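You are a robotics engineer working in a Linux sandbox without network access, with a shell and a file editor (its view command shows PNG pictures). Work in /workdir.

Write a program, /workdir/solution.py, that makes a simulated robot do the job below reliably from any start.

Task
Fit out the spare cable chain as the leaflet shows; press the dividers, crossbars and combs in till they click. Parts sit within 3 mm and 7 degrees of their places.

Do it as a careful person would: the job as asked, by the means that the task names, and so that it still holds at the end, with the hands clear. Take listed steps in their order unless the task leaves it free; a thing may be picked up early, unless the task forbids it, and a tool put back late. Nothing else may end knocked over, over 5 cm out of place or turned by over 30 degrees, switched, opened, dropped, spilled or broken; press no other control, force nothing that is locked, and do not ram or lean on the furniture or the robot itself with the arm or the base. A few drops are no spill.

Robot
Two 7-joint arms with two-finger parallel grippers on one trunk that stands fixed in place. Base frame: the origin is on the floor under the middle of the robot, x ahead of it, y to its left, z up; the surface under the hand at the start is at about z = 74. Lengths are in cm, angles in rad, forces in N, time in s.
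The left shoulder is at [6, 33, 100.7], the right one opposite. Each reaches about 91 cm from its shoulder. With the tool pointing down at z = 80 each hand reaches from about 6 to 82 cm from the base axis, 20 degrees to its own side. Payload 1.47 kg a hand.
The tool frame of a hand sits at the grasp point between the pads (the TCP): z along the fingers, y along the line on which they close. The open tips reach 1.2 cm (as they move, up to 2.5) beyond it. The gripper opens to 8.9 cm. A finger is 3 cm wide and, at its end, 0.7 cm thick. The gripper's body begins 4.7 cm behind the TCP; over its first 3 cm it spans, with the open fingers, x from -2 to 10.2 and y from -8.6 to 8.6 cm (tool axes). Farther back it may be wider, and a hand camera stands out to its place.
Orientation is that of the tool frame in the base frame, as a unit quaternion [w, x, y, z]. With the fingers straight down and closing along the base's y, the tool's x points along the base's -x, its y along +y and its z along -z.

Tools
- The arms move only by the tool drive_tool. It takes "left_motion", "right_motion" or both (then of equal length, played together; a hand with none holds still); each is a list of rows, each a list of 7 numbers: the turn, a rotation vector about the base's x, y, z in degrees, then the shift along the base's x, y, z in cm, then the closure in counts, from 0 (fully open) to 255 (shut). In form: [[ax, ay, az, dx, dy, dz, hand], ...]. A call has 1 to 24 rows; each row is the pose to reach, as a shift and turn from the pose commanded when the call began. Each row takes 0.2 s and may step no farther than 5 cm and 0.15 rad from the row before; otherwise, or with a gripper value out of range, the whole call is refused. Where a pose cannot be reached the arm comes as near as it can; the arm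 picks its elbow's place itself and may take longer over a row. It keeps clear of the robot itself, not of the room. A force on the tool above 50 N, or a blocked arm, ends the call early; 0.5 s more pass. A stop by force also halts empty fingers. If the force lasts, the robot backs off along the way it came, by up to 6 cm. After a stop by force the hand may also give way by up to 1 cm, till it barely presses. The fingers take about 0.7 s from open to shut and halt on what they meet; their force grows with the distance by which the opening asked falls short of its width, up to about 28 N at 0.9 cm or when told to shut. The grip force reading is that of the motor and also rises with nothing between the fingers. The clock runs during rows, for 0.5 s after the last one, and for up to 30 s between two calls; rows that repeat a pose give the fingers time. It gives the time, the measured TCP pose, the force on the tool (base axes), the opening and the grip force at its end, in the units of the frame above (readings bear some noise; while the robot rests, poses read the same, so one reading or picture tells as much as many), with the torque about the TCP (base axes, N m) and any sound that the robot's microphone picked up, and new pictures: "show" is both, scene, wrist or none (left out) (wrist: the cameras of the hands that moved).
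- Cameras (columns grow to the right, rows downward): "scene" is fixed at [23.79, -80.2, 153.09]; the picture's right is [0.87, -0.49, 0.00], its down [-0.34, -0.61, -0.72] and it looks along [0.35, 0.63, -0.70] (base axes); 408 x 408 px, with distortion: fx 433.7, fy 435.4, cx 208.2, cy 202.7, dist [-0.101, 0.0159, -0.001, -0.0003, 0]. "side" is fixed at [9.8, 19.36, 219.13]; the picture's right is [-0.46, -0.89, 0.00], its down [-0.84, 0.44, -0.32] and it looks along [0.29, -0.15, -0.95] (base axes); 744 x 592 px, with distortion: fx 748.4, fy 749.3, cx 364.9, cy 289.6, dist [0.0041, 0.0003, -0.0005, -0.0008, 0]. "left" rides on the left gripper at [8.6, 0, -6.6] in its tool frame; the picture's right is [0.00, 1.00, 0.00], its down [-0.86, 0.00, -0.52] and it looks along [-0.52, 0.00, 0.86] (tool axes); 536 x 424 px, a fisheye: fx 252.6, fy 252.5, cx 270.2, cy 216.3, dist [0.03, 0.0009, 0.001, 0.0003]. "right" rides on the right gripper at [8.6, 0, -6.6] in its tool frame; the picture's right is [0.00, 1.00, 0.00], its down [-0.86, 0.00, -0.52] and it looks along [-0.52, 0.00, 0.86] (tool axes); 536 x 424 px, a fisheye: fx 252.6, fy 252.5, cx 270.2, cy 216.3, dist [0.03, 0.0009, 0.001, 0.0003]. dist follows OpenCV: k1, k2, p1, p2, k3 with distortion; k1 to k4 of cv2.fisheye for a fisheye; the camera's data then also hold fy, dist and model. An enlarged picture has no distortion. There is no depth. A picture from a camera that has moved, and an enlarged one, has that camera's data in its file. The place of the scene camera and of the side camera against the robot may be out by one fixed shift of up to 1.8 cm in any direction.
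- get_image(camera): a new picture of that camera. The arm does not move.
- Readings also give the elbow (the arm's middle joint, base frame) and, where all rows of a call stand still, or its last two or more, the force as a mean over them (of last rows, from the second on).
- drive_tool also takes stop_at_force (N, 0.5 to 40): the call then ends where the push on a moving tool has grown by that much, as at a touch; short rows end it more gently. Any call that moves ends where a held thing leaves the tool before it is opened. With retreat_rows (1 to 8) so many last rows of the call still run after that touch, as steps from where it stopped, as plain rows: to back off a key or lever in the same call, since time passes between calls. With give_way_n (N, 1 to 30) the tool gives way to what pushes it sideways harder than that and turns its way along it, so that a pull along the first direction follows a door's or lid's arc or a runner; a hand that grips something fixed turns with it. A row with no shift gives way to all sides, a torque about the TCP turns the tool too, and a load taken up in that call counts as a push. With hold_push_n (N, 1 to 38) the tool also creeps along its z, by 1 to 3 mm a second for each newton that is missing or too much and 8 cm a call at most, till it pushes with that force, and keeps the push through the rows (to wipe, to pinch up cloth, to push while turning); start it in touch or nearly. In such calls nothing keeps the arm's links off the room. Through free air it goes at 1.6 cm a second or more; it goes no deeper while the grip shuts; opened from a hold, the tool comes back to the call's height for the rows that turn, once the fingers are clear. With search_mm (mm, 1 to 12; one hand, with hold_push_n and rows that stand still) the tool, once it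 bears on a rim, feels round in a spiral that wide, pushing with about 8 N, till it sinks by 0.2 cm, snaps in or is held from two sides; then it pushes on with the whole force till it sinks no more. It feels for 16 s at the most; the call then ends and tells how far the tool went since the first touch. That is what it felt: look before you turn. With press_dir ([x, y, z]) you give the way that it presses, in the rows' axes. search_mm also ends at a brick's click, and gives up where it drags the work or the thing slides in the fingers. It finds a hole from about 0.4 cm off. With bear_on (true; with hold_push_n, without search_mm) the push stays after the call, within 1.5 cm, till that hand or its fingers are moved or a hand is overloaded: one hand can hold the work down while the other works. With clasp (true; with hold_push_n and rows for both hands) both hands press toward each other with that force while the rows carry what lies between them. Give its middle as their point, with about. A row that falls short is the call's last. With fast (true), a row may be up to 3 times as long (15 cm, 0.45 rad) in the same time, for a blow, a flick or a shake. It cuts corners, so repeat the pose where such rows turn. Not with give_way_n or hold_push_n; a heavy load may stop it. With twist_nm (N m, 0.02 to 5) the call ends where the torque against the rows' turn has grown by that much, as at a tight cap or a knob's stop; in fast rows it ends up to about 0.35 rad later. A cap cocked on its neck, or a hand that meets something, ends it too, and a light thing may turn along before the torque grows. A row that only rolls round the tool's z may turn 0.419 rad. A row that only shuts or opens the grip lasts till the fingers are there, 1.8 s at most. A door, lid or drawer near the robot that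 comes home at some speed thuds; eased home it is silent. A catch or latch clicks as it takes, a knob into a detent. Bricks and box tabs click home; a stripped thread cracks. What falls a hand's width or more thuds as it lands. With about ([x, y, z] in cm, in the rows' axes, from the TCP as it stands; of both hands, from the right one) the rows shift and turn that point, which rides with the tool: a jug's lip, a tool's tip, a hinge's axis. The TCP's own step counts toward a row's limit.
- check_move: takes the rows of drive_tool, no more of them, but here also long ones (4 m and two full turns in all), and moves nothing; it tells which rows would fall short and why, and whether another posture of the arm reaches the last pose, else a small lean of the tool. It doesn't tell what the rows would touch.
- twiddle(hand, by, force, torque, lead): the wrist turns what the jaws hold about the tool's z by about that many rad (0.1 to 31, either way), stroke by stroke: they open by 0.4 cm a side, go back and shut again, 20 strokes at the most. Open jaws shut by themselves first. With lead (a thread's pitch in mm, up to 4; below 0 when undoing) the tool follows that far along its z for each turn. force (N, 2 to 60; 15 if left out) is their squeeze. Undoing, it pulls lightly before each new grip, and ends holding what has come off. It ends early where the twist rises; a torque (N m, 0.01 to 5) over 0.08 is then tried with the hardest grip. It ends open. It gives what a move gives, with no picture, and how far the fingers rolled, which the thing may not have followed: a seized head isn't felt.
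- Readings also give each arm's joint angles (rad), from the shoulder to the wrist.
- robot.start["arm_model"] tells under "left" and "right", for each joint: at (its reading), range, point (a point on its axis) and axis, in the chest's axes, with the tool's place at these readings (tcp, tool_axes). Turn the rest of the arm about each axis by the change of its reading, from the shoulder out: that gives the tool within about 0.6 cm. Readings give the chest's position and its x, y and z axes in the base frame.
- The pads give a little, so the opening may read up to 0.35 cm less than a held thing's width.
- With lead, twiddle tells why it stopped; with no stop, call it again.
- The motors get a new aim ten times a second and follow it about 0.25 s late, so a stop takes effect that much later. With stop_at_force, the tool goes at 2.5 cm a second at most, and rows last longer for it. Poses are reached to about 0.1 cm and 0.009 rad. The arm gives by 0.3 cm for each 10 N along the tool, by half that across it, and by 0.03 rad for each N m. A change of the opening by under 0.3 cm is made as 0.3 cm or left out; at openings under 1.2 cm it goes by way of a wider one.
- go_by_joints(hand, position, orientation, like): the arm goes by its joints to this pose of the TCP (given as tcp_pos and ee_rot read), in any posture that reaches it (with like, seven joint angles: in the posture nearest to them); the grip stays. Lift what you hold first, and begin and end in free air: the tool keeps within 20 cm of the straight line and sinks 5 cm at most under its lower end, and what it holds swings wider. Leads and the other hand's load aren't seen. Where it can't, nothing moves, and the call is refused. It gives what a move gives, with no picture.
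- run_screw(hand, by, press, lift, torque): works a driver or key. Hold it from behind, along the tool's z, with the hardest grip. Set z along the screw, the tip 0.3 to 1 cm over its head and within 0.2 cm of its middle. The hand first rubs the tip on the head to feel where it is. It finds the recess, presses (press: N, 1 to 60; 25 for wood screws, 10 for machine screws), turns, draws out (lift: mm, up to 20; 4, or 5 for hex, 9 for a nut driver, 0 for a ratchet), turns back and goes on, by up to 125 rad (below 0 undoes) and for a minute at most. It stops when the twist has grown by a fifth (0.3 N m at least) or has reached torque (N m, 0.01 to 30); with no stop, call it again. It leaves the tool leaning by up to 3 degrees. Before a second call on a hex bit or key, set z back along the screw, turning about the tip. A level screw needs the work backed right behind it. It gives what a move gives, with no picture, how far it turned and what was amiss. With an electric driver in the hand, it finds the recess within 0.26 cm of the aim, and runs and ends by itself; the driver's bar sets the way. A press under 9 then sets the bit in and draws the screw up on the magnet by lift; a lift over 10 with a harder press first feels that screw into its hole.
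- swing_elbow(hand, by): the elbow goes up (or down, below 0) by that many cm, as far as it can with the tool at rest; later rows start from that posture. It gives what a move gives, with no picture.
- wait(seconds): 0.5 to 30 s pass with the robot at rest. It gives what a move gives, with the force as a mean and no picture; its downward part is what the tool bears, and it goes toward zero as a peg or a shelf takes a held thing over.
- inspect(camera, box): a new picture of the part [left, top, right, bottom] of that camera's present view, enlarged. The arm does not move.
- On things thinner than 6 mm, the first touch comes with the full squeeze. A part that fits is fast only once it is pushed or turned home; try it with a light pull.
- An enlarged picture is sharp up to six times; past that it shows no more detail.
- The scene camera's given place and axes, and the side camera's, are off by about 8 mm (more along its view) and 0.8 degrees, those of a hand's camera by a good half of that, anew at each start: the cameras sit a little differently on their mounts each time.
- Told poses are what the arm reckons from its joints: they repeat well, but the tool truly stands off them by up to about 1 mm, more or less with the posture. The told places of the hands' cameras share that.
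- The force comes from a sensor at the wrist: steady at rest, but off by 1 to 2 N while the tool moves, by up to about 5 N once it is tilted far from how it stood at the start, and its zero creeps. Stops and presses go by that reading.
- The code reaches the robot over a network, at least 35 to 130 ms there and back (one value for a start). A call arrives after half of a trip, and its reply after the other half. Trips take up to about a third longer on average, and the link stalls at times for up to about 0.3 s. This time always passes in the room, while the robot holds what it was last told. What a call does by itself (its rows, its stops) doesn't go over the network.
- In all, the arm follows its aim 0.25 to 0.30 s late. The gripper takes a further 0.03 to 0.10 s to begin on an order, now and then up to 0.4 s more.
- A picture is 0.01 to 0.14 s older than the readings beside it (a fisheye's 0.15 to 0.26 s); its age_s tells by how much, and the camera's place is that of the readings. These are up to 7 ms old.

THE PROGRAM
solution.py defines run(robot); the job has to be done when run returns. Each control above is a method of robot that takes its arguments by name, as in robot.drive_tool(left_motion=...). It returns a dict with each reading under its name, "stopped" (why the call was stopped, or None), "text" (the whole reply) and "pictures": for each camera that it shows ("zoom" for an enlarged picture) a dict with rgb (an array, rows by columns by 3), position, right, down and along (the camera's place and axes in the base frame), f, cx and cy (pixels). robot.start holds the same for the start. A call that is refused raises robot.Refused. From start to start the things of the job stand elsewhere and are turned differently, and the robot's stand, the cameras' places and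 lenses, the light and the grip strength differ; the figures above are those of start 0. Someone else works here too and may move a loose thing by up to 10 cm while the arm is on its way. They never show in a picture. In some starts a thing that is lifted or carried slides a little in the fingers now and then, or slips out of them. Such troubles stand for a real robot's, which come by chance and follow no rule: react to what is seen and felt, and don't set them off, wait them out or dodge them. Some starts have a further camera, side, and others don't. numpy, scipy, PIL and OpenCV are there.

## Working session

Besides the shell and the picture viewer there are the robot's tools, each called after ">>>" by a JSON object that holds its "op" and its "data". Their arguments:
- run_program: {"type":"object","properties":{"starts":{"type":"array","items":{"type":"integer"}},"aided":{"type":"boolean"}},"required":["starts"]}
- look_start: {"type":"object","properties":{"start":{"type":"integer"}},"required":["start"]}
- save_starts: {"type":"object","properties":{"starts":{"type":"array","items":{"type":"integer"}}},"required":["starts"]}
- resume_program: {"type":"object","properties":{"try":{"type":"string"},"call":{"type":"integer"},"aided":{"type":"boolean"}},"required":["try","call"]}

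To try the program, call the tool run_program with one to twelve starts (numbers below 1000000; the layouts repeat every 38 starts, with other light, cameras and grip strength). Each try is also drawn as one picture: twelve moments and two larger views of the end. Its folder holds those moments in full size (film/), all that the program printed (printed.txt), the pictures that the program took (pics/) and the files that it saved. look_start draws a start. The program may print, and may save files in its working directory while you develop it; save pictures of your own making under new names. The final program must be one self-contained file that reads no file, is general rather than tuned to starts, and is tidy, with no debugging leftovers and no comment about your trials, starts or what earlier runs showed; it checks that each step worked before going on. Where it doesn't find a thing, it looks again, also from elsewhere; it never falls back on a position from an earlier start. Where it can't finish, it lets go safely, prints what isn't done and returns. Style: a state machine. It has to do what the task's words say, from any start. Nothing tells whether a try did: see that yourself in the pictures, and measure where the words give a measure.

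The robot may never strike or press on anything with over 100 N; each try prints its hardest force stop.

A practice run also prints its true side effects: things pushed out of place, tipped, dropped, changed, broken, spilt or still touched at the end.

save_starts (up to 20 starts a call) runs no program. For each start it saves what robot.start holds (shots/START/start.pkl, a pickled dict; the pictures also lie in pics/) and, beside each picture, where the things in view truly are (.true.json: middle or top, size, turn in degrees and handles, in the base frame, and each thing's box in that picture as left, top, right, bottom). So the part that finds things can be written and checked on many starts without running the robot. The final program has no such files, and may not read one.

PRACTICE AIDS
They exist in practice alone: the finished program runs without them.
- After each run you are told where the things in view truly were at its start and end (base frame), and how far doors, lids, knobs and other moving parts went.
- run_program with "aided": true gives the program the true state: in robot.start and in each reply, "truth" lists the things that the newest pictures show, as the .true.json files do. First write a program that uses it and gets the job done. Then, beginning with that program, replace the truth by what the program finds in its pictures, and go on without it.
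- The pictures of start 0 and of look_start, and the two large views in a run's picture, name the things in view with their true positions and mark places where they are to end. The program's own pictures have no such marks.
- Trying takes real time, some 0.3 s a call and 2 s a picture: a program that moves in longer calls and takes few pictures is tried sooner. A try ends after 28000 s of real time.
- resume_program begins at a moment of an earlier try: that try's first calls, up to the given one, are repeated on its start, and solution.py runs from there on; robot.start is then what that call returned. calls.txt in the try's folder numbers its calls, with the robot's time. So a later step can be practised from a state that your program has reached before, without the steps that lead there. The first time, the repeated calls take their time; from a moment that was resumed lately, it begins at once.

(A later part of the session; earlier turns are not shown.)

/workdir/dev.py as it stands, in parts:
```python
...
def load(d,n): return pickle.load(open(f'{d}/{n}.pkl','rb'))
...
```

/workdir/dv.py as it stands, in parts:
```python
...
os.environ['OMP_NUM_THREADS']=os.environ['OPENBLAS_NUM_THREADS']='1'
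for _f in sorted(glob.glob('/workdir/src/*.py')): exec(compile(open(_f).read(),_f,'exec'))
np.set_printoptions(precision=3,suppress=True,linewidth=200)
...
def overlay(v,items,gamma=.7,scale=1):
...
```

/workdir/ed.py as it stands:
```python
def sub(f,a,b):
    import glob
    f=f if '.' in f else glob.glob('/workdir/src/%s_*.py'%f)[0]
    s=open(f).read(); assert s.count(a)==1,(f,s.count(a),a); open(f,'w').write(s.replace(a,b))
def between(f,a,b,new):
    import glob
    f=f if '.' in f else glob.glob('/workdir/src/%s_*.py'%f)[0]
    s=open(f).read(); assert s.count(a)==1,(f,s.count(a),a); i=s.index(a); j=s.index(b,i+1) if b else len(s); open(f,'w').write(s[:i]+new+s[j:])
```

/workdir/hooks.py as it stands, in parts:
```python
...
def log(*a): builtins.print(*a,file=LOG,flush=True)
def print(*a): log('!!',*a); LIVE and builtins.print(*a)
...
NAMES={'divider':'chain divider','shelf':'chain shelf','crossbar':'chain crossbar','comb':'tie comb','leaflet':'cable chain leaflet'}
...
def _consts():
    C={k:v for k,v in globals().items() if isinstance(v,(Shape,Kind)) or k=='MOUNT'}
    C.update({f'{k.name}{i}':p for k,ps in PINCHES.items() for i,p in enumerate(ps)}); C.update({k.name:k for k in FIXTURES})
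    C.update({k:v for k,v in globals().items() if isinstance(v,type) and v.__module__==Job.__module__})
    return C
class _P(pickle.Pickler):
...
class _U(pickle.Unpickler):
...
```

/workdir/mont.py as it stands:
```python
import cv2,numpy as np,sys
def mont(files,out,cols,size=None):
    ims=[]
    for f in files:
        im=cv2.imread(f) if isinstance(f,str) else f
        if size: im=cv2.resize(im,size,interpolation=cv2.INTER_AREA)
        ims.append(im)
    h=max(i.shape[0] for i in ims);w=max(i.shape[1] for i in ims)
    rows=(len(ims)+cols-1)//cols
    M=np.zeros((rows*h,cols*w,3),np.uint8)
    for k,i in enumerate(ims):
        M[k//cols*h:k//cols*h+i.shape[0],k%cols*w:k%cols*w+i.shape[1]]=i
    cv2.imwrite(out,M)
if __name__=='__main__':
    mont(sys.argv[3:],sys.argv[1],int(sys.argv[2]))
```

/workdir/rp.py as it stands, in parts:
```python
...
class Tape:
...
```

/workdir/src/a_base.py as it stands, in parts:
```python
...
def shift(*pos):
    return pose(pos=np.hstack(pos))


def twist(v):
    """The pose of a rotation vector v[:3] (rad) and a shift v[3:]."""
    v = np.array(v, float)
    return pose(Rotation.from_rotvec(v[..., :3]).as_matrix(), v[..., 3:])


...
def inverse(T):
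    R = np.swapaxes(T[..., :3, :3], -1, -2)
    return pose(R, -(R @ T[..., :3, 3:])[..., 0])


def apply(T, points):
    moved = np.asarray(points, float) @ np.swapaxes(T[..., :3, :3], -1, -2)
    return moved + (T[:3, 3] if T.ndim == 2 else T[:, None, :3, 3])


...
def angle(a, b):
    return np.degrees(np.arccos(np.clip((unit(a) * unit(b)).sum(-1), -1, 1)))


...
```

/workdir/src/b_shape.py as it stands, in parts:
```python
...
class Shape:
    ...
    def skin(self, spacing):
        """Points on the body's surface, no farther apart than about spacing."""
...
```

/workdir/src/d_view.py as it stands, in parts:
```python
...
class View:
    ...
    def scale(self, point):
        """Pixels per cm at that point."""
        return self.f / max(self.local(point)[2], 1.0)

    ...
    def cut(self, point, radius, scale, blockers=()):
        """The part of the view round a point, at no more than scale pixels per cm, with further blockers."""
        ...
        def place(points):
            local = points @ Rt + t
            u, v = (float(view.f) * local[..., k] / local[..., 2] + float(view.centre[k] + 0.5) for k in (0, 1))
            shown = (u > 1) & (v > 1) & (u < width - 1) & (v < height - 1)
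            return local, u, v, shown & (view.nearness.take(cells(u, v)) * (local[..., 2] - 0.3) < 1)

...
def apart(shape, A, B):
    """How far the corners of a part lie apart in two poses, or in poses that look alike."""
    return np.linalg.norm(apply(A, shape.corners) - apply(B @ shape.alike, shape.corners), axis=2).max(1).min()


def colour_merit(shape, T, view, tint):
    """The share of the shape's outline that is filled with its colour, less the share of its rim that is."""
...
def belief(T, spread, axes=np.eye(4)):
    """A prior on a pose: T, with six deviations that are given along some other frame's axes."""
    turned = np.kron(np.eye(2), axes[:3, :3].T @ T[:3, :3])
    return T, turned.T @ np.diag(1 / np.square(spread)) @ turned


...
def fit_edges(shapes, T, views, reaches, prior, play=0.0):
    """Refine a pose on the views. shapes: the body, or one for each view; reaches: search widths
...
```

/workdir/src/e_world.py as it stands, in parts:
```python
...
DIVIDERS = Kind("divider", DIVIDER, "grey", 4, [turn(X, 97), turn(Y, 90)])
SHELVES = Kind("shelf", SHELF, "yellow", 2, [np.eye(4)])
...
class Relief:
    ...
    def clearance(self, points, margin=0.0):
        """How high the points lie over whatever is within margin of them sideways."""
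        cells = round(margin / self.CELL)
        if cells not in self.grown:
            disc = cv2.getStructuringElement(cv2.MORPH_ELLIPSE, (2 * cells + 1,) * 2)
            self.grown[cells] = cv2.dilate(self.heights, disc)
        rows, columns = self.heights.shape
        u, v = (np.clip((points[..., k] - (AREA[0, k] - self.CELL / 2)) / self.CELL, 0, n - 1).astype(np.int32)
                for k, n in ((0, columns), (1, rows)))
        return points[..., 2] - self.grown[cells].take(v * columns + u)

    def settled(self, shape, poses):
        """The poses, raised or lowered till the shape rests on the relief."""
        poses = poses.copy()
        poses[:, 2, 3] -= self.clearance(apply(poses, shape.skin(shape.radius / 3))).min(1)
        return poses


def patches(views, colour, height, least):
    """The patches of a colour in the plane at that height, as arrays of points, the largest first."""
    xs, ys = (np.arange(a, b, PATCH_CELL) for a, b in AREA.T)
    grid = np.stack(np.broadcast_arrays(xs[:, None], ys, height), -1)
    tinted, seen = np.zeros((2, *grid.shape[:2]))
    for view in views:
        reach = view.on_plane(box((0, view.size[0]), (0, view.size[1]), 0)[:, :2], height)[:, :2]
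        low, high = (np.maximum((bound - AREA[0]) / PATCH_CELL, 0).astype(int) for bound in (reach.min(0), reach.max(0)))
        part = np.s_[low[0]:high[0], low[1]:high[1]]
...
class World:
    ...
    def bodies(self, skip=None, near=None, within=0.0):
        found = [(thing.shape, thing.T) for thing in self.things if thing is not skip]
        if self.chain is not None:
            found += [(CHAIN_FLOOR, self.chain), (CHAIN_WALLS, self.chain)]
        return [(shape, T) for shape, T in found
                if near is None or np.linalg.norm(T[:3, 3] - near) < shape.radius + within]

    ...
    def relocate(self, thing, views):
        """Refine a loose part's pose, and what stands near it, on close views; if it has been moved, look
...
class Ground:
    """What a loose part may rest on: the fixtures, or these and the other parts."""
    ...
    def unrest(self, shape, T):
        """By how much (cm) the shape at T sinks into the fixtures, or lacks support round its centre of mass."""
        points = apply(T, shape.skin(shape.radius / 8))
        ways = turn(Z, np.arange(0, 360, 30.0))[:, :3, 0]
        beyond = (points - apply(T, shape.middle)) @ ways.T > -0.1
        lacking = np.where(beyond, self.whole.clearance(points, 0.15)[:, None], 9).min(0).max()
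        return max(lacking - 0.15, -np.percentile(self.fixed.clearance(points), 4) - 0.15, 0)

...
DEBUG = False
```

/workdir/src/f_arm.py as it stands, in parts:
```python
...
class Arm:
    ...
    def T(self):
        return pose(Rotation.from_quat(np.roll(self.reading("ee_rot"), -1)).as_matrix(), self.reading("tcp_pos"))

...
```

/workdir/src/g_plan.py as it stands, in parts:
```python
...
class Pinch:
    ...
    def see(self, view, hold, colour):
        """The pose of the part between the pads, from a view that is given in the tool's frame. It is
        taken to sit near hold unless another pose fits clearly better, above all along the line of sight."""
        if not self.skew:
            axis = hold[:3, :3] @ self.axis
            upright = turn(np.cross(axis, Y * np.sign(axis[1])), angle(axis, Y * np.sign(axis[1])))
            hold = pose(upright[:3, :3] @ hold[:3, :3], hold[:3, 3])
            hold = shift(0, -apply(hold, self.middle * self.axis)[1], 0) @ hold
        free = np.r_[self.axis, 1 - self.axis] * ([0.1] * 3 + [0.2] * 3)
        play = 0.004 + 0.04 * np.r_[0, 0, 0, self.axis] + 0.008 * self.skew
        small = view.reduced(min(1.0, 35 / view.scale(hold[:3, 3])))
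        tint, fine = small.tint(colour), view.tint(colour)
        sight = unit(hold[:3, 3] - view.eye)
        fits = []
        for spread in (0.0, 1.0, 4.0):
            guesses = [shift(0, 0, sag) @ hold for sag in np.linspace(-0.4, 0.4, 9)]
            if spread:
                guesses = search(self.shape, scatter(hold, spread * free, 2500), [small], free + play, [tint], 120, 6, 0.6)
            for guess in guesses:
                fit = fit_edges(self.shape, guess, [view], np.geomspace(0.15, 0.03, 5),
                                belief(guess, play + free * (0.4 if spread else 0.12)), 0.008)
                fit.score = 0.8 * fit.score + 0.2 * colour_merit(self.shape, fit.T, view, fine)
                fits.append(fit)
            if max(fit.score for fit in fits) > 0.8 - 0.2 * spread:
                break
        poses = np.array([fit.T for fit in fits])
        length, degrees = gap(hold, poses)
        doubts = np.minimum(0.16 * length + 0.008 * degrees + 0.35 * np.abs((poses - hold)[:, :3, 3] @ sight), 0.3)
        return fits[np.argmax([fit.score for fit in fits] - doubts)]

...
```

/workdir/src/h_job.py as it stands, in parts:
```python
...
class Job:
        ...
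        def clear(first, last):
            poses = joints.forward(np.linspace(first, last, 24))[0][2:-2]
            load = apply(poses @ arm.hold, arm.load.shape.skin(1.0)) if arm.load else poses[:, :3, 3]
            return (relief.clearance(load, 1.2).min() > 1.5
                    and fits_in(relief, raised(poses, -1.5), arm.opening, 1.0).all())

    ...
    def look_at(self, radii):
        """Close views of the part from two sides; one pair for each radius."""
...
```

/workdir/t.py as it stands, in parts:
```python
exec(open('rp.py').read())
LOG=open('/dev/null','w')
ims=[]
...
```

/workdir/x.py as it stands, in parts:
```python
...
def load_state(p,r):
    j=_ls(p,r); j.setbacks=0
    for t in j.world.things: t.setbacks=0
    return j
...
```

```bash
cd /workdir && cp -r src old/src_ctx8 && cat > t13.py <<'EOF'
# accuracy of relocate against the truth.  python t13.py make | python t13.py TAG [part of 2]
exec(open('rp.py').read())
LOG=open('/dev/null','w')
if sys.argv[1]=='make':
    os.makedirs('loc',exist_ok=True); TP={}; _tape=tape
    def tape(r):
        if r not in TP: TP.clear(); TP[r]=_tape(r)
        return TP[r]
    for f in sorted(glob.glob('runs/%s_*/st/*_locate.pkl'%sys.argv[2])):
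        r=f.split('/')[1].replace('start',''); n=int(os.path.basename(f)[:4])
        try:
            job=load_state(f,Tape(r,n,9999)); th=job.thing; views=next(job.look_at((5,)))
        except BaseException as e: continue
        tr=[u for u in job.link.readings.get('truth') or [] if u['name']==NAMES[th.kind.name]]
        if not tr: continue
        for v in views: v.bl=[(None,T) for s,T in v.blockers]
        with open('loc/%s_%04d.pkl'%(r,n),'wb') as o:
            p=_P(o); p.robot=0.123; p.ids={id(v):k for k,v in _consts().items()}; p.dump((job.world,th,views,tr,job.arm.T,job.arm.opening))
else:
    res={}; files=sorted(glob.glob('loc/*.pkl'))
    for f in files[int(sys.argv[2])::2]:
        u=_U(open(f,'rb')); u.robot=None; u.C=_consts(); W,th,views,tr,T,op=u.load()
        flat=th.place[2]<74.75 and th.kind is not DIVIDERS or th.kind is SHELVES and th.place[2]>75.9
        if flat and hash(int(f[-8:-4]))%4: continue
        t0=time.process_time(); ok=W.relocate(th,views)
        u=min(tr,key=lambda u:np.linalg.norm(np.array(u['centre'])-th.place))
        dt=angle(th.T[:3,2],Z); dt=min(abs(dt-u['tilt']),abs(180-dt-u['tilt'])) if th.kind is SHELVES else abs(dt-u['tilt'])
        pts=apply(th.T,th.shape.corners); lo=apply(th.T,th.shape.corners)
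        c=apply(th.T,(th.shape.corners.min(0)+th.shape.corners.max(0))/2)
        res[f[4:-4]]=(th.kind.name,bool(ok),np.array(u['centre'])-c,dt,getattr(th,'score',0),time.process_time()-t0,u['tilt'],u['centre'])
    pickle.dump(res,open('loc_%s_%s.res'%(sys.argv[1],sys.argv[2]),'wb'))
EOF
cat > t13s.py <<'EOF'
import pickle,sys,numpy as np,glob
np.set_printoptions(precision=2,suppress=True,linewidth=200)
R=[{k:v for f in glob.glob('loc_%s_*.res'%t) for k,v in pickle.load(open(f,'rb')).items()} for t in sys.argv[1:]]
def cls(v):
    z,t=v[7][2],v[6]
    return v[0]+(' flat' if (v[0]=='divider' and z<74.5) or (v[0]=='crossbar' and z<74.8) or (v[0]=='comb' and z<74.7) or (v[0]=='shelf' and z>76) else ' odd')
for t,r in zip(sys.argv[1:],R):
    print(t)
    for c in sorted({cls(v) for v in r.values()}):
        vs=[v for v in r.values() if cls(v)==c]; e=np.array([v[2] for v in vs if v[1]]); g=np.linalg.norm(e,axis=1)<.8; dt=np.array([v[3] for v in vs if v[1]])
        print('  %-14s n%3d lost %d far %d'%(c,len(vs),sum(not v[1] for v in vs),(~g).sum()),'mean',e[g].mean(0),'rms',np.sqrt((e[g]**2).mean(0)),'|z|>.15: %d'%(np.abs(e[g,2])>.15).sum(),'tilt rms %.1f >8: %d'%(np.sqrt((dt[dt<8]**2).mean()),(dt>=8).sum()),'t %.1f'%np.mean([v[5] for v in vs]))
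if len(R)>1:
    for k in sorted(R[0]):
        a,b=R[0][k],R[-1].get(k)
        if b and (abs(np.linalg.norm(a[2])-np.linalg.norm(b[2]))>.15 or abs(a[3]-b[3])>5 or a[1]!=b[1]): print(k,a[0],a[7],a[6],'|',a[1],a[2],'%.0f %.2f'%(a[3],a[4]),'|',b[1],b[2],'%.0f %.2f'%(b[3],b[4]))
EOF
(python t13.py make '02[56]' & python t13.py make '02[89]'; wait); ls loc | wc -l; du -sh loc
```

```text
617
1020M	loc
```

```bash
cd /workdir && df -h . | tail -1; (python t13.py base 0 & python t13.py base 1; wait); python t13s.py base
```

```text
/dev/vda        252G   13G   69G  16% /
Still running in the background as job /tmp/bash_jobs.1000/ed39af513d83 (pid 8517).
```

```bash
cd /workdir && python - <<'EOF'
exec(open('ed.py').read())
sub('e','''        """How high the points lie over whatever is within margin of them sideways."""
        cells = round(margin / self.CELL)
        if cells not in self.grown:
            disc = cv2.getStructuringElement(cv2.MORPH_ELLIPSE, (2 * cells + 1,) * 2)
            self.grown[cells] = cv2.dilate(self.heights, disc)
''','''        """How high the points lie over whatever is within margin of them sideways (below 0: pared by that much)."""
        cells = round(margin / self.CELL)
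        if cells not in self.grown:
            disc = cv2.getStructuringElement(cv2.MORPH_ELLIPSE, (2 * abs(cells) + 1,) * 2)
            self.grown[cells] = (cv2.dilate if cells > 0 else cv2.erode)(self.heights, disc)
''')
sub('e','''        poses[:, 2, 3] -= self.clearance(apply(poses, shape.skin(shape.radius / 3))).min(1)
        return poses
''','''        poses[:, 2, 3] -= self.clearance(apply(poses, shape.skin(shape.radius / 3))).min(1)
        return poses

    def rested(self, shape, T):
        """The pose, tipped and lowered till the shape bears on three points round its centre of mass."""
        points, middle = apply(T, shape.skin(shape.radius / 14)), apply(T, shape.middle)
        sunk = -self.clearance(points, -0.15)
        planes = ConvexHull(np.c_[(points - middle)[:, :2], sunk][sunk < 0.6], qhull_options="QJ").equations
        planes = planes[planes[:, 2] > 0.1]
        x, y, _, lift = -(planes / planes[:, 2:3])[np.argmax(planes[:, 3] / planes[:, 2])]
        return shift(middle + lift * Z) @ twist([y, -x, 0, 0, 0, 0]) @ shift(-middle) @ T
''')
between('e','''        fits = []
        for prior, odds in priors:''','''

DEBUG''','''
        def rated(prior, odds):
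            fit = fit_edges(shape, prior[0], cuts, reaches, prior, 0.05)
            colour = np.mean([colour_merit(shape, fit.T, cut, tint) for cut, tint in zip(cuts, tints)])
            fit.terms = np.round([fit.score, colour, self.unrest(shape, fit.T), odds], 2)
            fit.score = 0.7 * fit.score + 0.3 * colour - 0.25 * min(self.unrest(shape, fit.T), 1) - odds
            return fit

        fits = [rated(*prior) for prior in priors]
        if not level_ground and fits[0].score > 0.45 and self.unrest(shape, fits[0].T) < 0.3:
            T = fits[0].T
            for _ in range(2):
                resting = self.fixed.rested(shape, T)
                if apart(shape, resting, T) > 0.7:
                    break
                fits.append(rated(belief(resting, [0.01, 0.01, 0.2, 0.5, 0.5, 0.02]), 0))
                T = fits[-1].T
        return max(fits, key=lambda f: f.score)
''')
EOF
```

```text
(no output)
```

```bash
cd /workdir && ls *.res; ps aux | grep t13 | head; free -m
```

```text
agent     8642  3.8  0.0   4320   356 ?        S    23:01   0:00 grep t13
               total        used        free      shared  buff/cache   available
Mem:            3984        3900          83          13          51          83
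Swap:              0           0           0ls: cannot access '*.res': No such file or directory
```

```bash
cd /workdir && pkill -f t13.py; sed -i "s#glob.glob('/workdir/src/\*.py')#glob.glob(os.environ.get('SRC','/workdir/src')+'/*.py')#" dv.py && sed -i 's/        t0=time.process_time(); ok=W.relocate(th,views)/        FITS.clear(); t0=time.process_time(); ok=W.relocate(th,views)/' t13.py && ls loc | grep -E "^029_(51|72|44|49)" | wc -l && python - <<'EOF'
import glob,os
# thin out the endless repeats
for r in ('029_51','029_72','029_44','029_49'):
    fs=sorted(glob.glob('/workdir/loc/%s_*'%r)); 
    for f in fs[14:]: os.remove(f)
EOF
time (SRC=old/src_ctx8 python t13.py base 0 & SRC=old/src_ctx8 python t13.py base 1; wait); python t13s.py base
```

```text
97
base
  comb flat      n 14 lost 0 far 0 mean [ 0.05 -0.04  0.02] rms [0.08 0.09 0.02] |z|>.15: 0 tilt rms 0.4 >8: 0 t 0.3
  comb odd       n 26 lost 0 far 0 mean [ 0.05 -0.    0.05] rms [0.07 0.06 0.08] |z|>.15: 2 tilt rms 0.5 >8: 0 t 0.4
  crossbar flat  n 54 lost 0 far 0 mean [ 0.02 -0.01  0.03] rms [0.06 0.06 0.06] |z|>.15: 3 tilt rms 0.7 >8: 0 t 0.3
  crossbar odd   n  3 lost 0 far 1 mean [ 0.07  0.02 -0.25] rms [0.08 0.02 0.46] |z|>.15: 1 tilt rms 1.7 >8: 1 t 1.3
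  divider flat   n136 lost 1 far 0 mean [ 0.04 -0.01 -0.05] rms [0.08 0.07 0.05] |z|>.15: 0 tilt rms 0.1 >8: 0 t 0.4
  divider odd    n105 lost 9 far 0 mean [ 0.05 -0.04  0.06] rms [0.08 0.1  0.1 ] |z|>.15: 18 tilt rms 2.0 >8: 1 t 0.9
  shelf flat     n 18 lost 0 far 0 mean [0.05 0.   0.01] rms [0.08 0.06 0.03] |z|>.15: 0 tilt rms 0.1 >8: 0 t 0.1
  shelf odd      n  8 lost 0 far 0 mean [ 0.24 -0.    0.24] rms [0.24 0.01 0.24] |z|>.15: 8 tilt rms 1.6 >8: 0 t 0.3
real	1m43.275s
user	3m15.829s
sys	0m1.713s
```

```bash
cd /workdir && (python t13.py new 0 & python t13.py new 1; wait); python t13s.py base new | tail -n +10
```

```text
new
  comb flat      n 14 lost 0 far 0 mean [ 0.05 -0.04  0.02] rms [0.08 0.09 0.02] |z|>.15: 0 tilt rms 0.4 >8: 0 t 0.3
  comb odd       n 26 lost 0 far 0 mean [ 0.05 -0.    0.05] rms [0.07 0.06 0.08] |z|>.15: 2 tilt rms 0.5 >8: 0 t 0.6
  crossbar flat  n 55 lost 0 far 0 mean [ 0.02 -0.01  0.03] rms [0.06 0.06 0.06] |z|>.15: 3 tilt rms 0.9 >8: 0 t 0.4
  crossbar odd   n  2 lost 0 far 1 mean [ 0.04 -0.    0.14] rms [0.04 0.   0.14] |z|>.15: 0 tilt rms 0.0 >8: 1 t 1.1
  divider flat   n136 lost 1 far 0 mean [ 0.04 -0.01 -0.05] rms [0.08 0.07 0.05] |z|>.15: 0 tilt rms 0.1 >8: 0 t 0.4
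  divider odd    n105 lost 9 far 0 mean [ 0.05 -0.04  0.04] rms [0.08 0.1  0.06] |z|>.15: 3 tilt rms 1.2 >8: 0 t 1.0
  shelf flat     n 18 lost 0 far 0 mean [0.05 0.   0.01] rms [0.08 0.06 0.03] |z|>.15: 0 tilt rms 0.1 >8: 0 t 0.2
  shelf odd      n  8 lost 0 far 0 mean [ 0.24 -0.01  0.26] rms [0.24 0.01 0.26] |z|>.15: 8 tilt rms 1.6 >8: 0 t 0.4
025_34_0253 divider [70.5, 13.3, 74.6] 91 | True [0.02 0.18 0.15] 6 0.77 | True [0.06 0.11 0.01] 1 0.79
028_23_0812 crossbar [56.5, 17.4, 79.1] 0 | True [-0.9  -0.01  0.02] 2 0.75 | True [ 0.08 -0.01  0.08] 3 0.58
028_23_0840 crossbar [56.5, 17.4, 79.1] 0 | True [ 0.11  0.03 -0.63] 179 0.65 | True [-1.99  0.03 -0.66] 179 0.62
029_51_0520 divider [52.9, -7.6, 75.5] 71 | True [ 0.07  0.02 -0.15] 7 0.57 | True [ 0.08 -0.07  0.18] 1 0.55
029_72_0115 divider [58.0, 4.6, 75.3] 78 | True [ 0.12 -0.13 -0.23] 8 0.66 | True [ 0.1  -0.05  0.07] 2 0.70
```

```bash
cd /workdir && ls loc | grep 029_49 | tr '\n' ' '; cat > t14.py <<'EOF'
exec(open('rp.py').read())
ims=[]
for a in sys.argv[1:]:
    u=_U(open('loc/%s.pkl'%a,'rb')); u.robot=None; u.C=_consts(); W,th,views,tr,T,op=u.load()
    _gf=Ground.fit; ALL=[]
    def fe(shapes,T,views,*a,_f=fit_edges):
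        r=_f(shapes,T,views,*a); ALL.append(r); return r
    fit_edges=fe
    W.relocate(th,views); u=min(tr,key=lambda u:np.linalg.norm(np.array(u['centre'])-th.place)); log(u, apply(inverse(W.chain),th.place))
    for r in ALL:
        if hasattr(r,'terms') and len(r.views[0].rgb)>0 and r.score>.5: log('%.2f'%r.score,r.terms,np.array(u['centre'])-r.T[:3,3],'tilt %.1f'%angle(r.T[:3,2],Z),len(r.views),'%.0f'%r.views[0].scale(th.place))
    for v in views:
        c=v.cut(th.place,th.shape.radius+1.5,60,W.bodies(th,th.place,15)); ims.append(overlay(c,[(th.shape,th.T)],.6,420/c.size.max())[:420,:420])
mont(ims,'v/a.png',min(4,len(ims)))
EOF
python t14.py $(ls loc | grep 029_49 | sed -n 9p | sed s/.pkl//)
```

```text
029_49_0073.pkl 029_49_0130.pkl 029_49_0154.pkl 029_49_0213.pkl 029_49_0269.pkl 029_49_0334.pkl 029_49_0424.pkl 029_49_0433.pkl 029_49_0452.pkl 029_49_0460.pkl 029_49_0516.pkl 029_49_0524.pkl 029_49_0531.pkl 029_49_0538.pkl     refit_chain True 0.48 n663 moved [-0.01 -0.01 -0.  ] now [56.25 15.04 74.  ] r[ 0.   0.  -0.1] (0.2s)
    relocate True 0.81 d[ 0.22  0.03 -0.06] r[ 0.5 -2.   7.7] at [58.55  2.6  75.09] tilt 1  (0.9s)
{'name': 'chain shelf', 'centre': [58.8, 2.6, 75.4], 'size': [2.4, 5.2, 0.4], 'yaw': 84.0, 'tilt': 0, 'foot_top_z': [75.2, 75.6]} [  2.31 -12.44   1.1 ]
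0.81 [0.85 0.98 0.17 0.03] [ 0.25 -0.    0.31] tilt 0.8 2 30
0.79 [0.72 0.95 0.   0.  ] [0.25 0.   0.03] tilt 0.0 2 30
0.78 [0.71 0.95 0.   0.  ] [ 0.25 -0.    0.02] tilt 0.1 2 30
0.78 [0.71 0.95 0.   0.  ] [ 0.25 -0.    0.02] tilt 0.1 2 30
0.89 [0.95 0.98 0.15 0.03] [ 0.25 -0.    0.27] tilt 1.4 2 14
0.91 [0.88 0.96 0.   0.  ] [ 0.25 -0.    0.02] tilt 0.0 2 14
0.91 [0.88 0.96 0.   0.  ] [0.25 0.   0.02] tilt 0.0 2 14
0.81 [0.83 0.98 0.12 0.03] [ 0.25 -0.    0.27] tilt 0.6 2 30
0.78 [0.7  0.95 0.   0.  ] [ 0.25 -0.    0.02] tilt 0.1 2 30
0.78 [0.7  0.95 0.   0.  ] [ 0.25 -0.    0.02] tilt 0.1 2 30
0.89 [0.95 0.98 0.14 0.03] [0.26 0.   0.26] tilt 1.4 2 13
0.91 [0.89 0.96 0.   0.  ] [0.26 0.   0.02] tilt 0.0 2 13
0.91 [0.89 0.96 0.   0.  ] [0.26 0.   0.02] tilt 0.0 2 13
0.81 [0.83 0.98 0.12 0.03] [ 0.25 -0.    0.27] tilt 0.6 2 30
0.78 [0.7  0.95 0.   0.  ] [ 0.25 -0.    0.02] tilt 0.1 2 30
0.78 [0.7  0.95 0.   0.  ] [ 0.25 -0.    0.02] tilt 0.1 2 30
0.89 [0.95 0.98 0.16 0.03] [0.25 0.   0.26] tilt 1.9 2 14
0.91 [0.88 0.96 0.   0.  ] [0.26 0.   0.02] tilt 0.0 2 14
0.91 [0.88 0.96 0.   0.  ] [0.26 0.   0.02] tilt 0.0 2 14
0.81 [0.83 0.98 0.12 0.03] [ 0.25 -0.    0.27] tilt 0.6 2 30
0.78 [0.71 0.95 0.   0.  ] [ 0.25 -0.    0.02] tilt 0.1 2 30
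0.78 [0.71 0.95 0.   0.  ] [ 0.25 -0.    0.02] tilt 0.1 2 30
```

View /workdir/v/a.png

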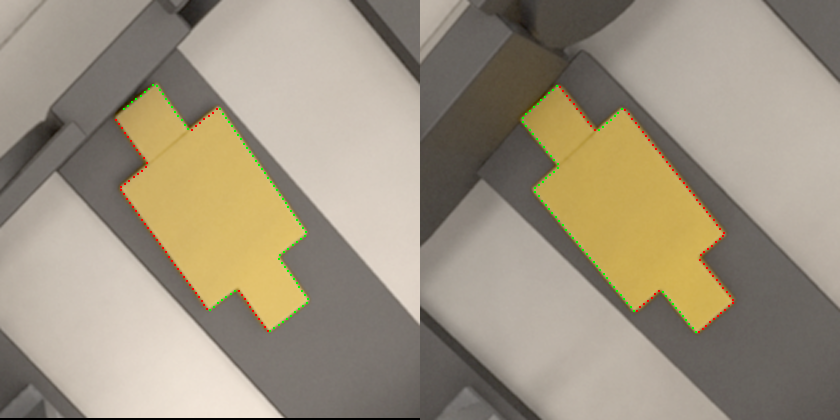

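```bash
cd /workdir && python - <<'EOF'
exec(open('ed.py').read())
sub('e','''                T = fits[-1].T
        return max''','''                T = fits[-1].T
            fits[0].score -= 0.06 * any(apart(shape, fits[0].T, fit.T) < 0.5 for fit in fits[1:])
        return max''')
EOF
(python t13.py new 0 & python t13.py new 1; wait); python t13s.py base new | tail -n +10
```

```text
new
  comb flat      n 14 lost 0 far 0 mean [ 0.05 -0.04  0.02] rms [0.08 0.09 0.02] |z|>.15: 0 tilt rms 0.4 >8: 0 t 0.4
  comb odd       n 26 lost 0 far 0 mean [0.05 0.   0.03] rms [0.07 0.06 0.04] |z|>.15: 0 tilt rms 1.0 >8: 0 t 0.8
  crossbar flat  n 56 lost 0 far 0 mean [ 0.02 -0.    0.02] rms [0.06 0.06 0.04] |z|>.15: 1 tilt rms 0.3 >8: 0 t 0.5
  crossbar odd   n  1 lost 0 far 0 mean [ 0.04 -0.    0.14] rms [0.04 0.   0.14] |z|>.15: 0 tilt rms 0.0 >8: 0 t 0.5
  divider flat   n136 lost 1 far 0 mean [ 0.04 -0.01 -0.05] rms [0.08 0.07 0.05] |z|>.15: 0 tilt rms 0.1 >8: 0 t 0.5
  divider odd    n105 lost 9 far 0 mean [ 0.05 -0.04  0.03] rms [0.08 0.1  0.06] |z|>.15: 2 tilt rms 1.5 >8: 0 t 1.3
  shelf flat     n 18 lost 0 far 0 mean [0.05 0.   0.  ] rms [0.08 0.06 0.01] |z|>.15: 0 tilt rms 0.0 >8: 0 t 0.3
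  shelf odd      n  8 lost 0 far 0 mean [ 0.25 -0.    0.11] rms [0.25 0.01 0.15] |z|>.15: 3 tilt rms 0.5 >8: 0 t 0.5
025_20_0240 divider [64.0, -31.1, 75.5] 64 | True [0.02 0.03 0.13] 0 0.69 | True [0.12 0.14 0.22] 5 0.62
025_34_0253 divider [70.5, 13.3, 74.6] 91 | True [0.02 0.18 0.15] 6 0.77 | True [0.06 0.11 0.01] 1 0.79
028_23_0812 crossbar [56.5, 17.4, 79.1] 0 | True [-0.9  -0.01  0.02] 2 0.75 | True [ 0.08 -0.01  0.02] 0 0.57
028_23_0840 crossbar [56.5, 17.4, 79.1] 0 | True [ 0.11  0.03 -0.63] 179 0.65 | True [0.06 0.01 0.  ] 0 0.56
029_51_0520 divider [52.9, -7.6, 75.5] 71 | True [ 0.07  0.02 -0.15] 7 0.57 | True [ 0.08 -0.07  0.18] 1 0.54
029_72_0115 divider [58.0, 4.6, 75.3] 78 | True [ 0.12 -0.13 -0.23] 8 0.66 | True [ 0.1  -0.05  0.07] 2 0.71
```

```bash
cd /workdir && python - <<'EOF'
import pickle,glob,numpy as np
R={k:v for f in glob.glob('loc_new_*.res') for k,v in pickle.load(open(f,'rb')).items()}
for k,v in sorted(R.items()):
    if abs(v[2][2])>.15 and v[1]: print(k,v[0],v[2].round(2),'%.2f'%v[4],v[6:],v[3].round(0))
EOF
python t14.py 029_49_0452 | head -12
```

```text
025_20_0240 divider [0.12 0.14 0.22] 0.62 (64, [64.0, -31.1, 75.5]) 5.0
025_24_0575 crossbar [0.08 0.1  0.28] 0.60 (0, [84.2, 34.7, 74.7]) 3.0
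029_49_0460 shelf [ 0.25 -0.    0.22] 0.85 (0, [58.8, 2.6, 75.4]) 1.0
029_49_0516 shelf [0.23 0.   0.27] 0.78 (0, [58.8, 2.6, 75.4]) 1.0
029_49_0531 shelf [0.25 0.01 0.25] 0.78 (0, [58.8, 2.6, 75.4]) 1.0
029_51_0520 divider [ 0.08 -0.07  0.18] 0.54 (71, [52.9, -7.6, 75.5]) 1.0
    refit_chain True 0.48 n663 moved [-0.01 -0.01 -0.  ] now [56.25 15.04 74.  ] r[ 0.   0.  -0.1] (0.3s)
    relocate True 0.79 d[0.23 0.02 0.22] r[ 0.8 -2.7  7.6] at [58.55  2.6  75.37] tilt 0  (1.0s)
{'name': 'chain shelf', 'centre': [58.8, 2.6, 75.4], 'size': [2.4, 5.2, 0.4], 'yaw': 84.0, 'tilt': 0, 'foot_top_z': [75.2, 75.6]} [  2.32 -12.44   1.38]
0.75 [0.85 0.98 0.17 0.03] [ 0.25 -0.    0.31] tilt 0.8 2 30
0.79 [0.72 0.95 0.   0.  ] [0.25 0.   0.03] tilt 0.0 2 30
0.78 [0.71 0.95 0.   0.  ] [ 0.25 -0.    0.02] tilt 0.1 2 30
0.78 [0.71 0.95 0.   0.  ] [ 0.25 -0.    0.02] tilt 0.1 2 30
0.83 [0.95 0.98 0.15 0.03] [ 0.25 -0.    0.27] tilt 1.4 2 14
0.91 [0.88 0.96 0.   0.  ] [ 0.25 -0.    0.02] tilt 0.0 2 14
0.91 [0.88 0.96 0.   0.  ] [0.25 0.   0.02] tilt 0.0 2 14
0.75 [0.83 0.98 0.12 0.03] [ 0.25 -0.    0.27] tilt 0.6 2 30
0.78 [0.7  0.95 0.   0.  ] [ 0.25 -0.    0.02] tilt 0.1 2 30Traceback (most recent call last):
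  File "/workdir/t14.py", line 11, in <module>
    if hasattr(r,'terms') and len(r.views[0].rgb)>0 and r.score>.5: log('%.2f'%r.score,r.terms,np.array(u['centre'])-r.T[:3,3],'tilt %.1f'%angle(r.T[:3,2],Z),len(r.views),'%.0f'%r.views[0].scale(th.place))
                                                                    ~~~^^^^^^^^^^^^^^^^^^^^^^^^^^^^^^^^^^^^^^^^^^^^^^^^^^^^^^^^^^^^^^^^^^^^^^^^^^^^^^^^^^^^^^^^^^^^^^^^^^^^^^^^^^^^^^^^^^^^^^^^^^^^^^^^^^^^^^
  File "hooks.py", line 7, in log
    def log(*a): builtins.print(*a,file=LOG,flush=True)
                 ~~~~~~~~~~~~~~^^^^^^^^^^^^^^^^^^^^^^^^
BrokenPipeError: [Errno 32] Broken pipe
Exception ignored on flushing sys.stdout:
BrokenPipeError: [Errno 32] Broken pipe
```

```bash
cd /workdir && python t14.py 029_49_0460 2>&1 | head -12; python t14.py 025_24_0575 2>&1 | head -12
```

```text
    refit_chain True 0.50 n664 moved [ 0.01 -0.   -0.01] now [56.27 15.04 73.99] r[ 0.   0.  -0.1] (0.3s)
    relocate True 0.85 d[ 0.  0. -0.] r[ 0.1  0.1 -0.1] at [58.55  2.6  75.18] tilt 1  (0.6s)
{'name': 'chain shelf', 'centre': [58.8, 2.6, 75.4], 'size': [2.4, 5.2, 0.4], 'yaw': 84.0, 'tilt': 0, 'foot_top_z': [75.2, 75.6]} [  2.31 -12.43   1.2 ]
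0.85 [0.95 0.96 0.08 0.03] [ 0.25 -0.    0.22] tilt 1.0 2 30
0.77 [0.7  0.94 0.   0.  ] [0.25 0.01 0.02] tilt 0.1 2 30
0.77 [0.69 0.94 0.   0.  ] [0.25 0.01 0.02] tilt 0.1 2 30
0.85 [0.97 0.98 0.14 0.03] [ 0.25 -0.01  0.29] tilt 0.7 2 14
0.90 [0.88 0.95 0.   0.  ] [0.25 0.   0.02] tilt 0.0 2 14
0.90 [0.88 0.95 0.   0.  ] [0.25 0.   0.02] tilt 0.0 2 14
0.75 [0.84 0.97 0.14 0.03] [ 0.25 -0.01  0.3 ] tilt 0.5 2 30
0.77 [0.7  0.94 0.   0.  ] [0.25 0.01 0.02] tilt 0.1 2 30
0.77 [0.69 0.94 0.   0.  ] [0.25 0.01 0.02] tilt 0.1 2 30
    relocate True 0.60 d[ 2.25 -1.62 -0.43] r[  2.3   2.8 164.8] at [84.13 34.6  74.42] tilt 2  (2.5s)
{'name': 'chain crossbar', 'centre': [84.2, 34.7, 74.7], 'size': [2.2, 11.6, 1.4], 'yaw': 37.0, 'tilt': 0, 'foot_top_z': [74.0, 75.4]} [22.76 24.58  0.42]
0.62 [0.88 0.97 2.48 0.03] [0.04 0.07 0.15] tilt 4.7 2 14
0.51 [0.73 0.93 2.25 0.03] [ 0.11  0.07 -0.2 ] tilt 4.5 2 14
0.52 [0.76 0.88 1.67 0.03] [ 0.55 -0.61  0.2 ] tilt 4.0 2 14
0.55 [0.47 0.84 0.   0.03] [ 0.59 -0.45 -1.16] tilt 167.9 2 14
0.66 [0.93 0.97 2.39 0.03] [0.06 0.09 0.28] tilt 1.1 2 14
0.62 [0.87 0.96 2.5  0.03] [0.02 0.06 0.23] tilt 5.9 2 14
0.54 [0.77 0.94 2.25 0.03] [ 0.11  0.07 -0.14] tilt 3.5 2 14
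0.60 [0.84 0.96 2.43 0.03] [0.08 0.1  0.28] tilt 2.6 2 21
0.66 [0.93 0.97 2.38 0.03] [0.06 0.09 0.27] tilt 0.5 2 14
0.66 [0.93 0.96 2.38 0.03] [0.07 0.1  0.24] tilt 1.2 2 14
```

```bash
cd /workdir && python - <<'EOF'
exec(open('ed.py').read())
sub('e','''        return max(fits, key=lambda f: f.score)


DEBUG''','''        best = max(fits, key=lambda f: f.score)
        heights = np.append(self.fixed.clearance(apply(best.T, shape.skin(shape.radius / 8)), -0.15), 0)
        best.T = shift(0, 0, max(-np.percentile(heights[heights > -0.5], 4) - 0.04, 0)) @ best.T
        return best


DEBUG''')
EOF
(python t13.py new 0 & python t13.py new 1; wait); python t13s.py base new | tail -n +10
```

```text
new
  comb flat      n 14 lost 0 far 0 mean [ 0.05 -0.04  0.01] rms [0.08 0.09 0.02] |z|>.15: 0 tilt rms 0.4 >8: 0 t 0.4
  comb odd       n 26 lost 0 far 0 mean [0.05 0.   0.03] rms [0.07 0.06 0.04] |z|>.15: 0 tilt rms 1.0 >8: 0 t 0.7
  crossbar flat  n 56 lost 0 far 0 mean [ 0.02 -0.    0.02] rms [0.06 0.06 0.02] |z|>.15: 0 tilt rms 0.3 >8: 0 t 0.5
  crossbar odd   n  1 lost 0 far 0 mean [ 0.04 -0.    0.14] rms [0.04 0.   0.14] |z|>.15: 0 tilt rms 0.0 >8: 0 t 0.5
  divider flat   n136 lost 1 far 0 mean [ 0.04 -0.01 -0.05] rms [0.08 0.07 0.05] |z|>.15: 0 tilt rms 0.1 >8: 0 t 0.5
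  divider odd    n105 lost 9 far 0 mean [ 0.05 -0.04  0.03] rms [0.08 0.1  0.06] |z|>.15: 1 tilt rms 1.5 >8: 0 t 1.2
  shelf flat     n 18 lost 0 far 0 mean [0.05 0.   0.  ] rms [0.08 0.06 0.01] |z|>.15: 0 tilt rms 0.0 >8: 0 t 0.3
  shelf odd      n  8 lost 0 far 0 mean [ 0.25 -0.    0.03] rms [0.25 0.01 0.03] |z|>.15: 0 tilt rms 0.5 >8: 0 t 0.4
025_20_0240 divider [64.0, -31.1, 75.5] 64 | True [0.02 0.03 0.13] 0 0.69 | True [0.12 0.14 0.16] 5 0.62
025_24_0575 crossbar [84.2, 34.7, 74.7] 0 | True [0.07 0.1  0.28] 2 0.60 | True [0.08 0.1  0.01] 2 0.59
025_34_0253 divider [70.5, 13.3, 74.6] 91 | True [0.02 0.18 0.15] 6 0.77 | True [0.06 0.11 0.01] 1 0.79
028_23_0812 crossbar [56.5, 17.4, 79.1] 0 | True [-0.9  -0.01  0.02] 2 0.75 | True [ 0.08 -0.01  0.02] 0 0.57
028_23_0840 crossbar [56.5, 17.4, 79.1] 0 | True [ 0.11  0.03 -0.63] 179 0.65 | True [0.06 0.01 0.  ] 0 0.56
029_51_0520 divider [52.9, -7.6, 75.5] 71 | True [ 0.07  0.02 -0.15] 7 0.57 | True [ 0.08 -0.07  0.15] 1 0.54
029_72_0115 divider [58.0, 4.6, 75.3] 78 | True [ 0.12 -0.13 -0.23] 8 0.66 | True [ 0.1  -0.05  0.07] 2 0.71
```

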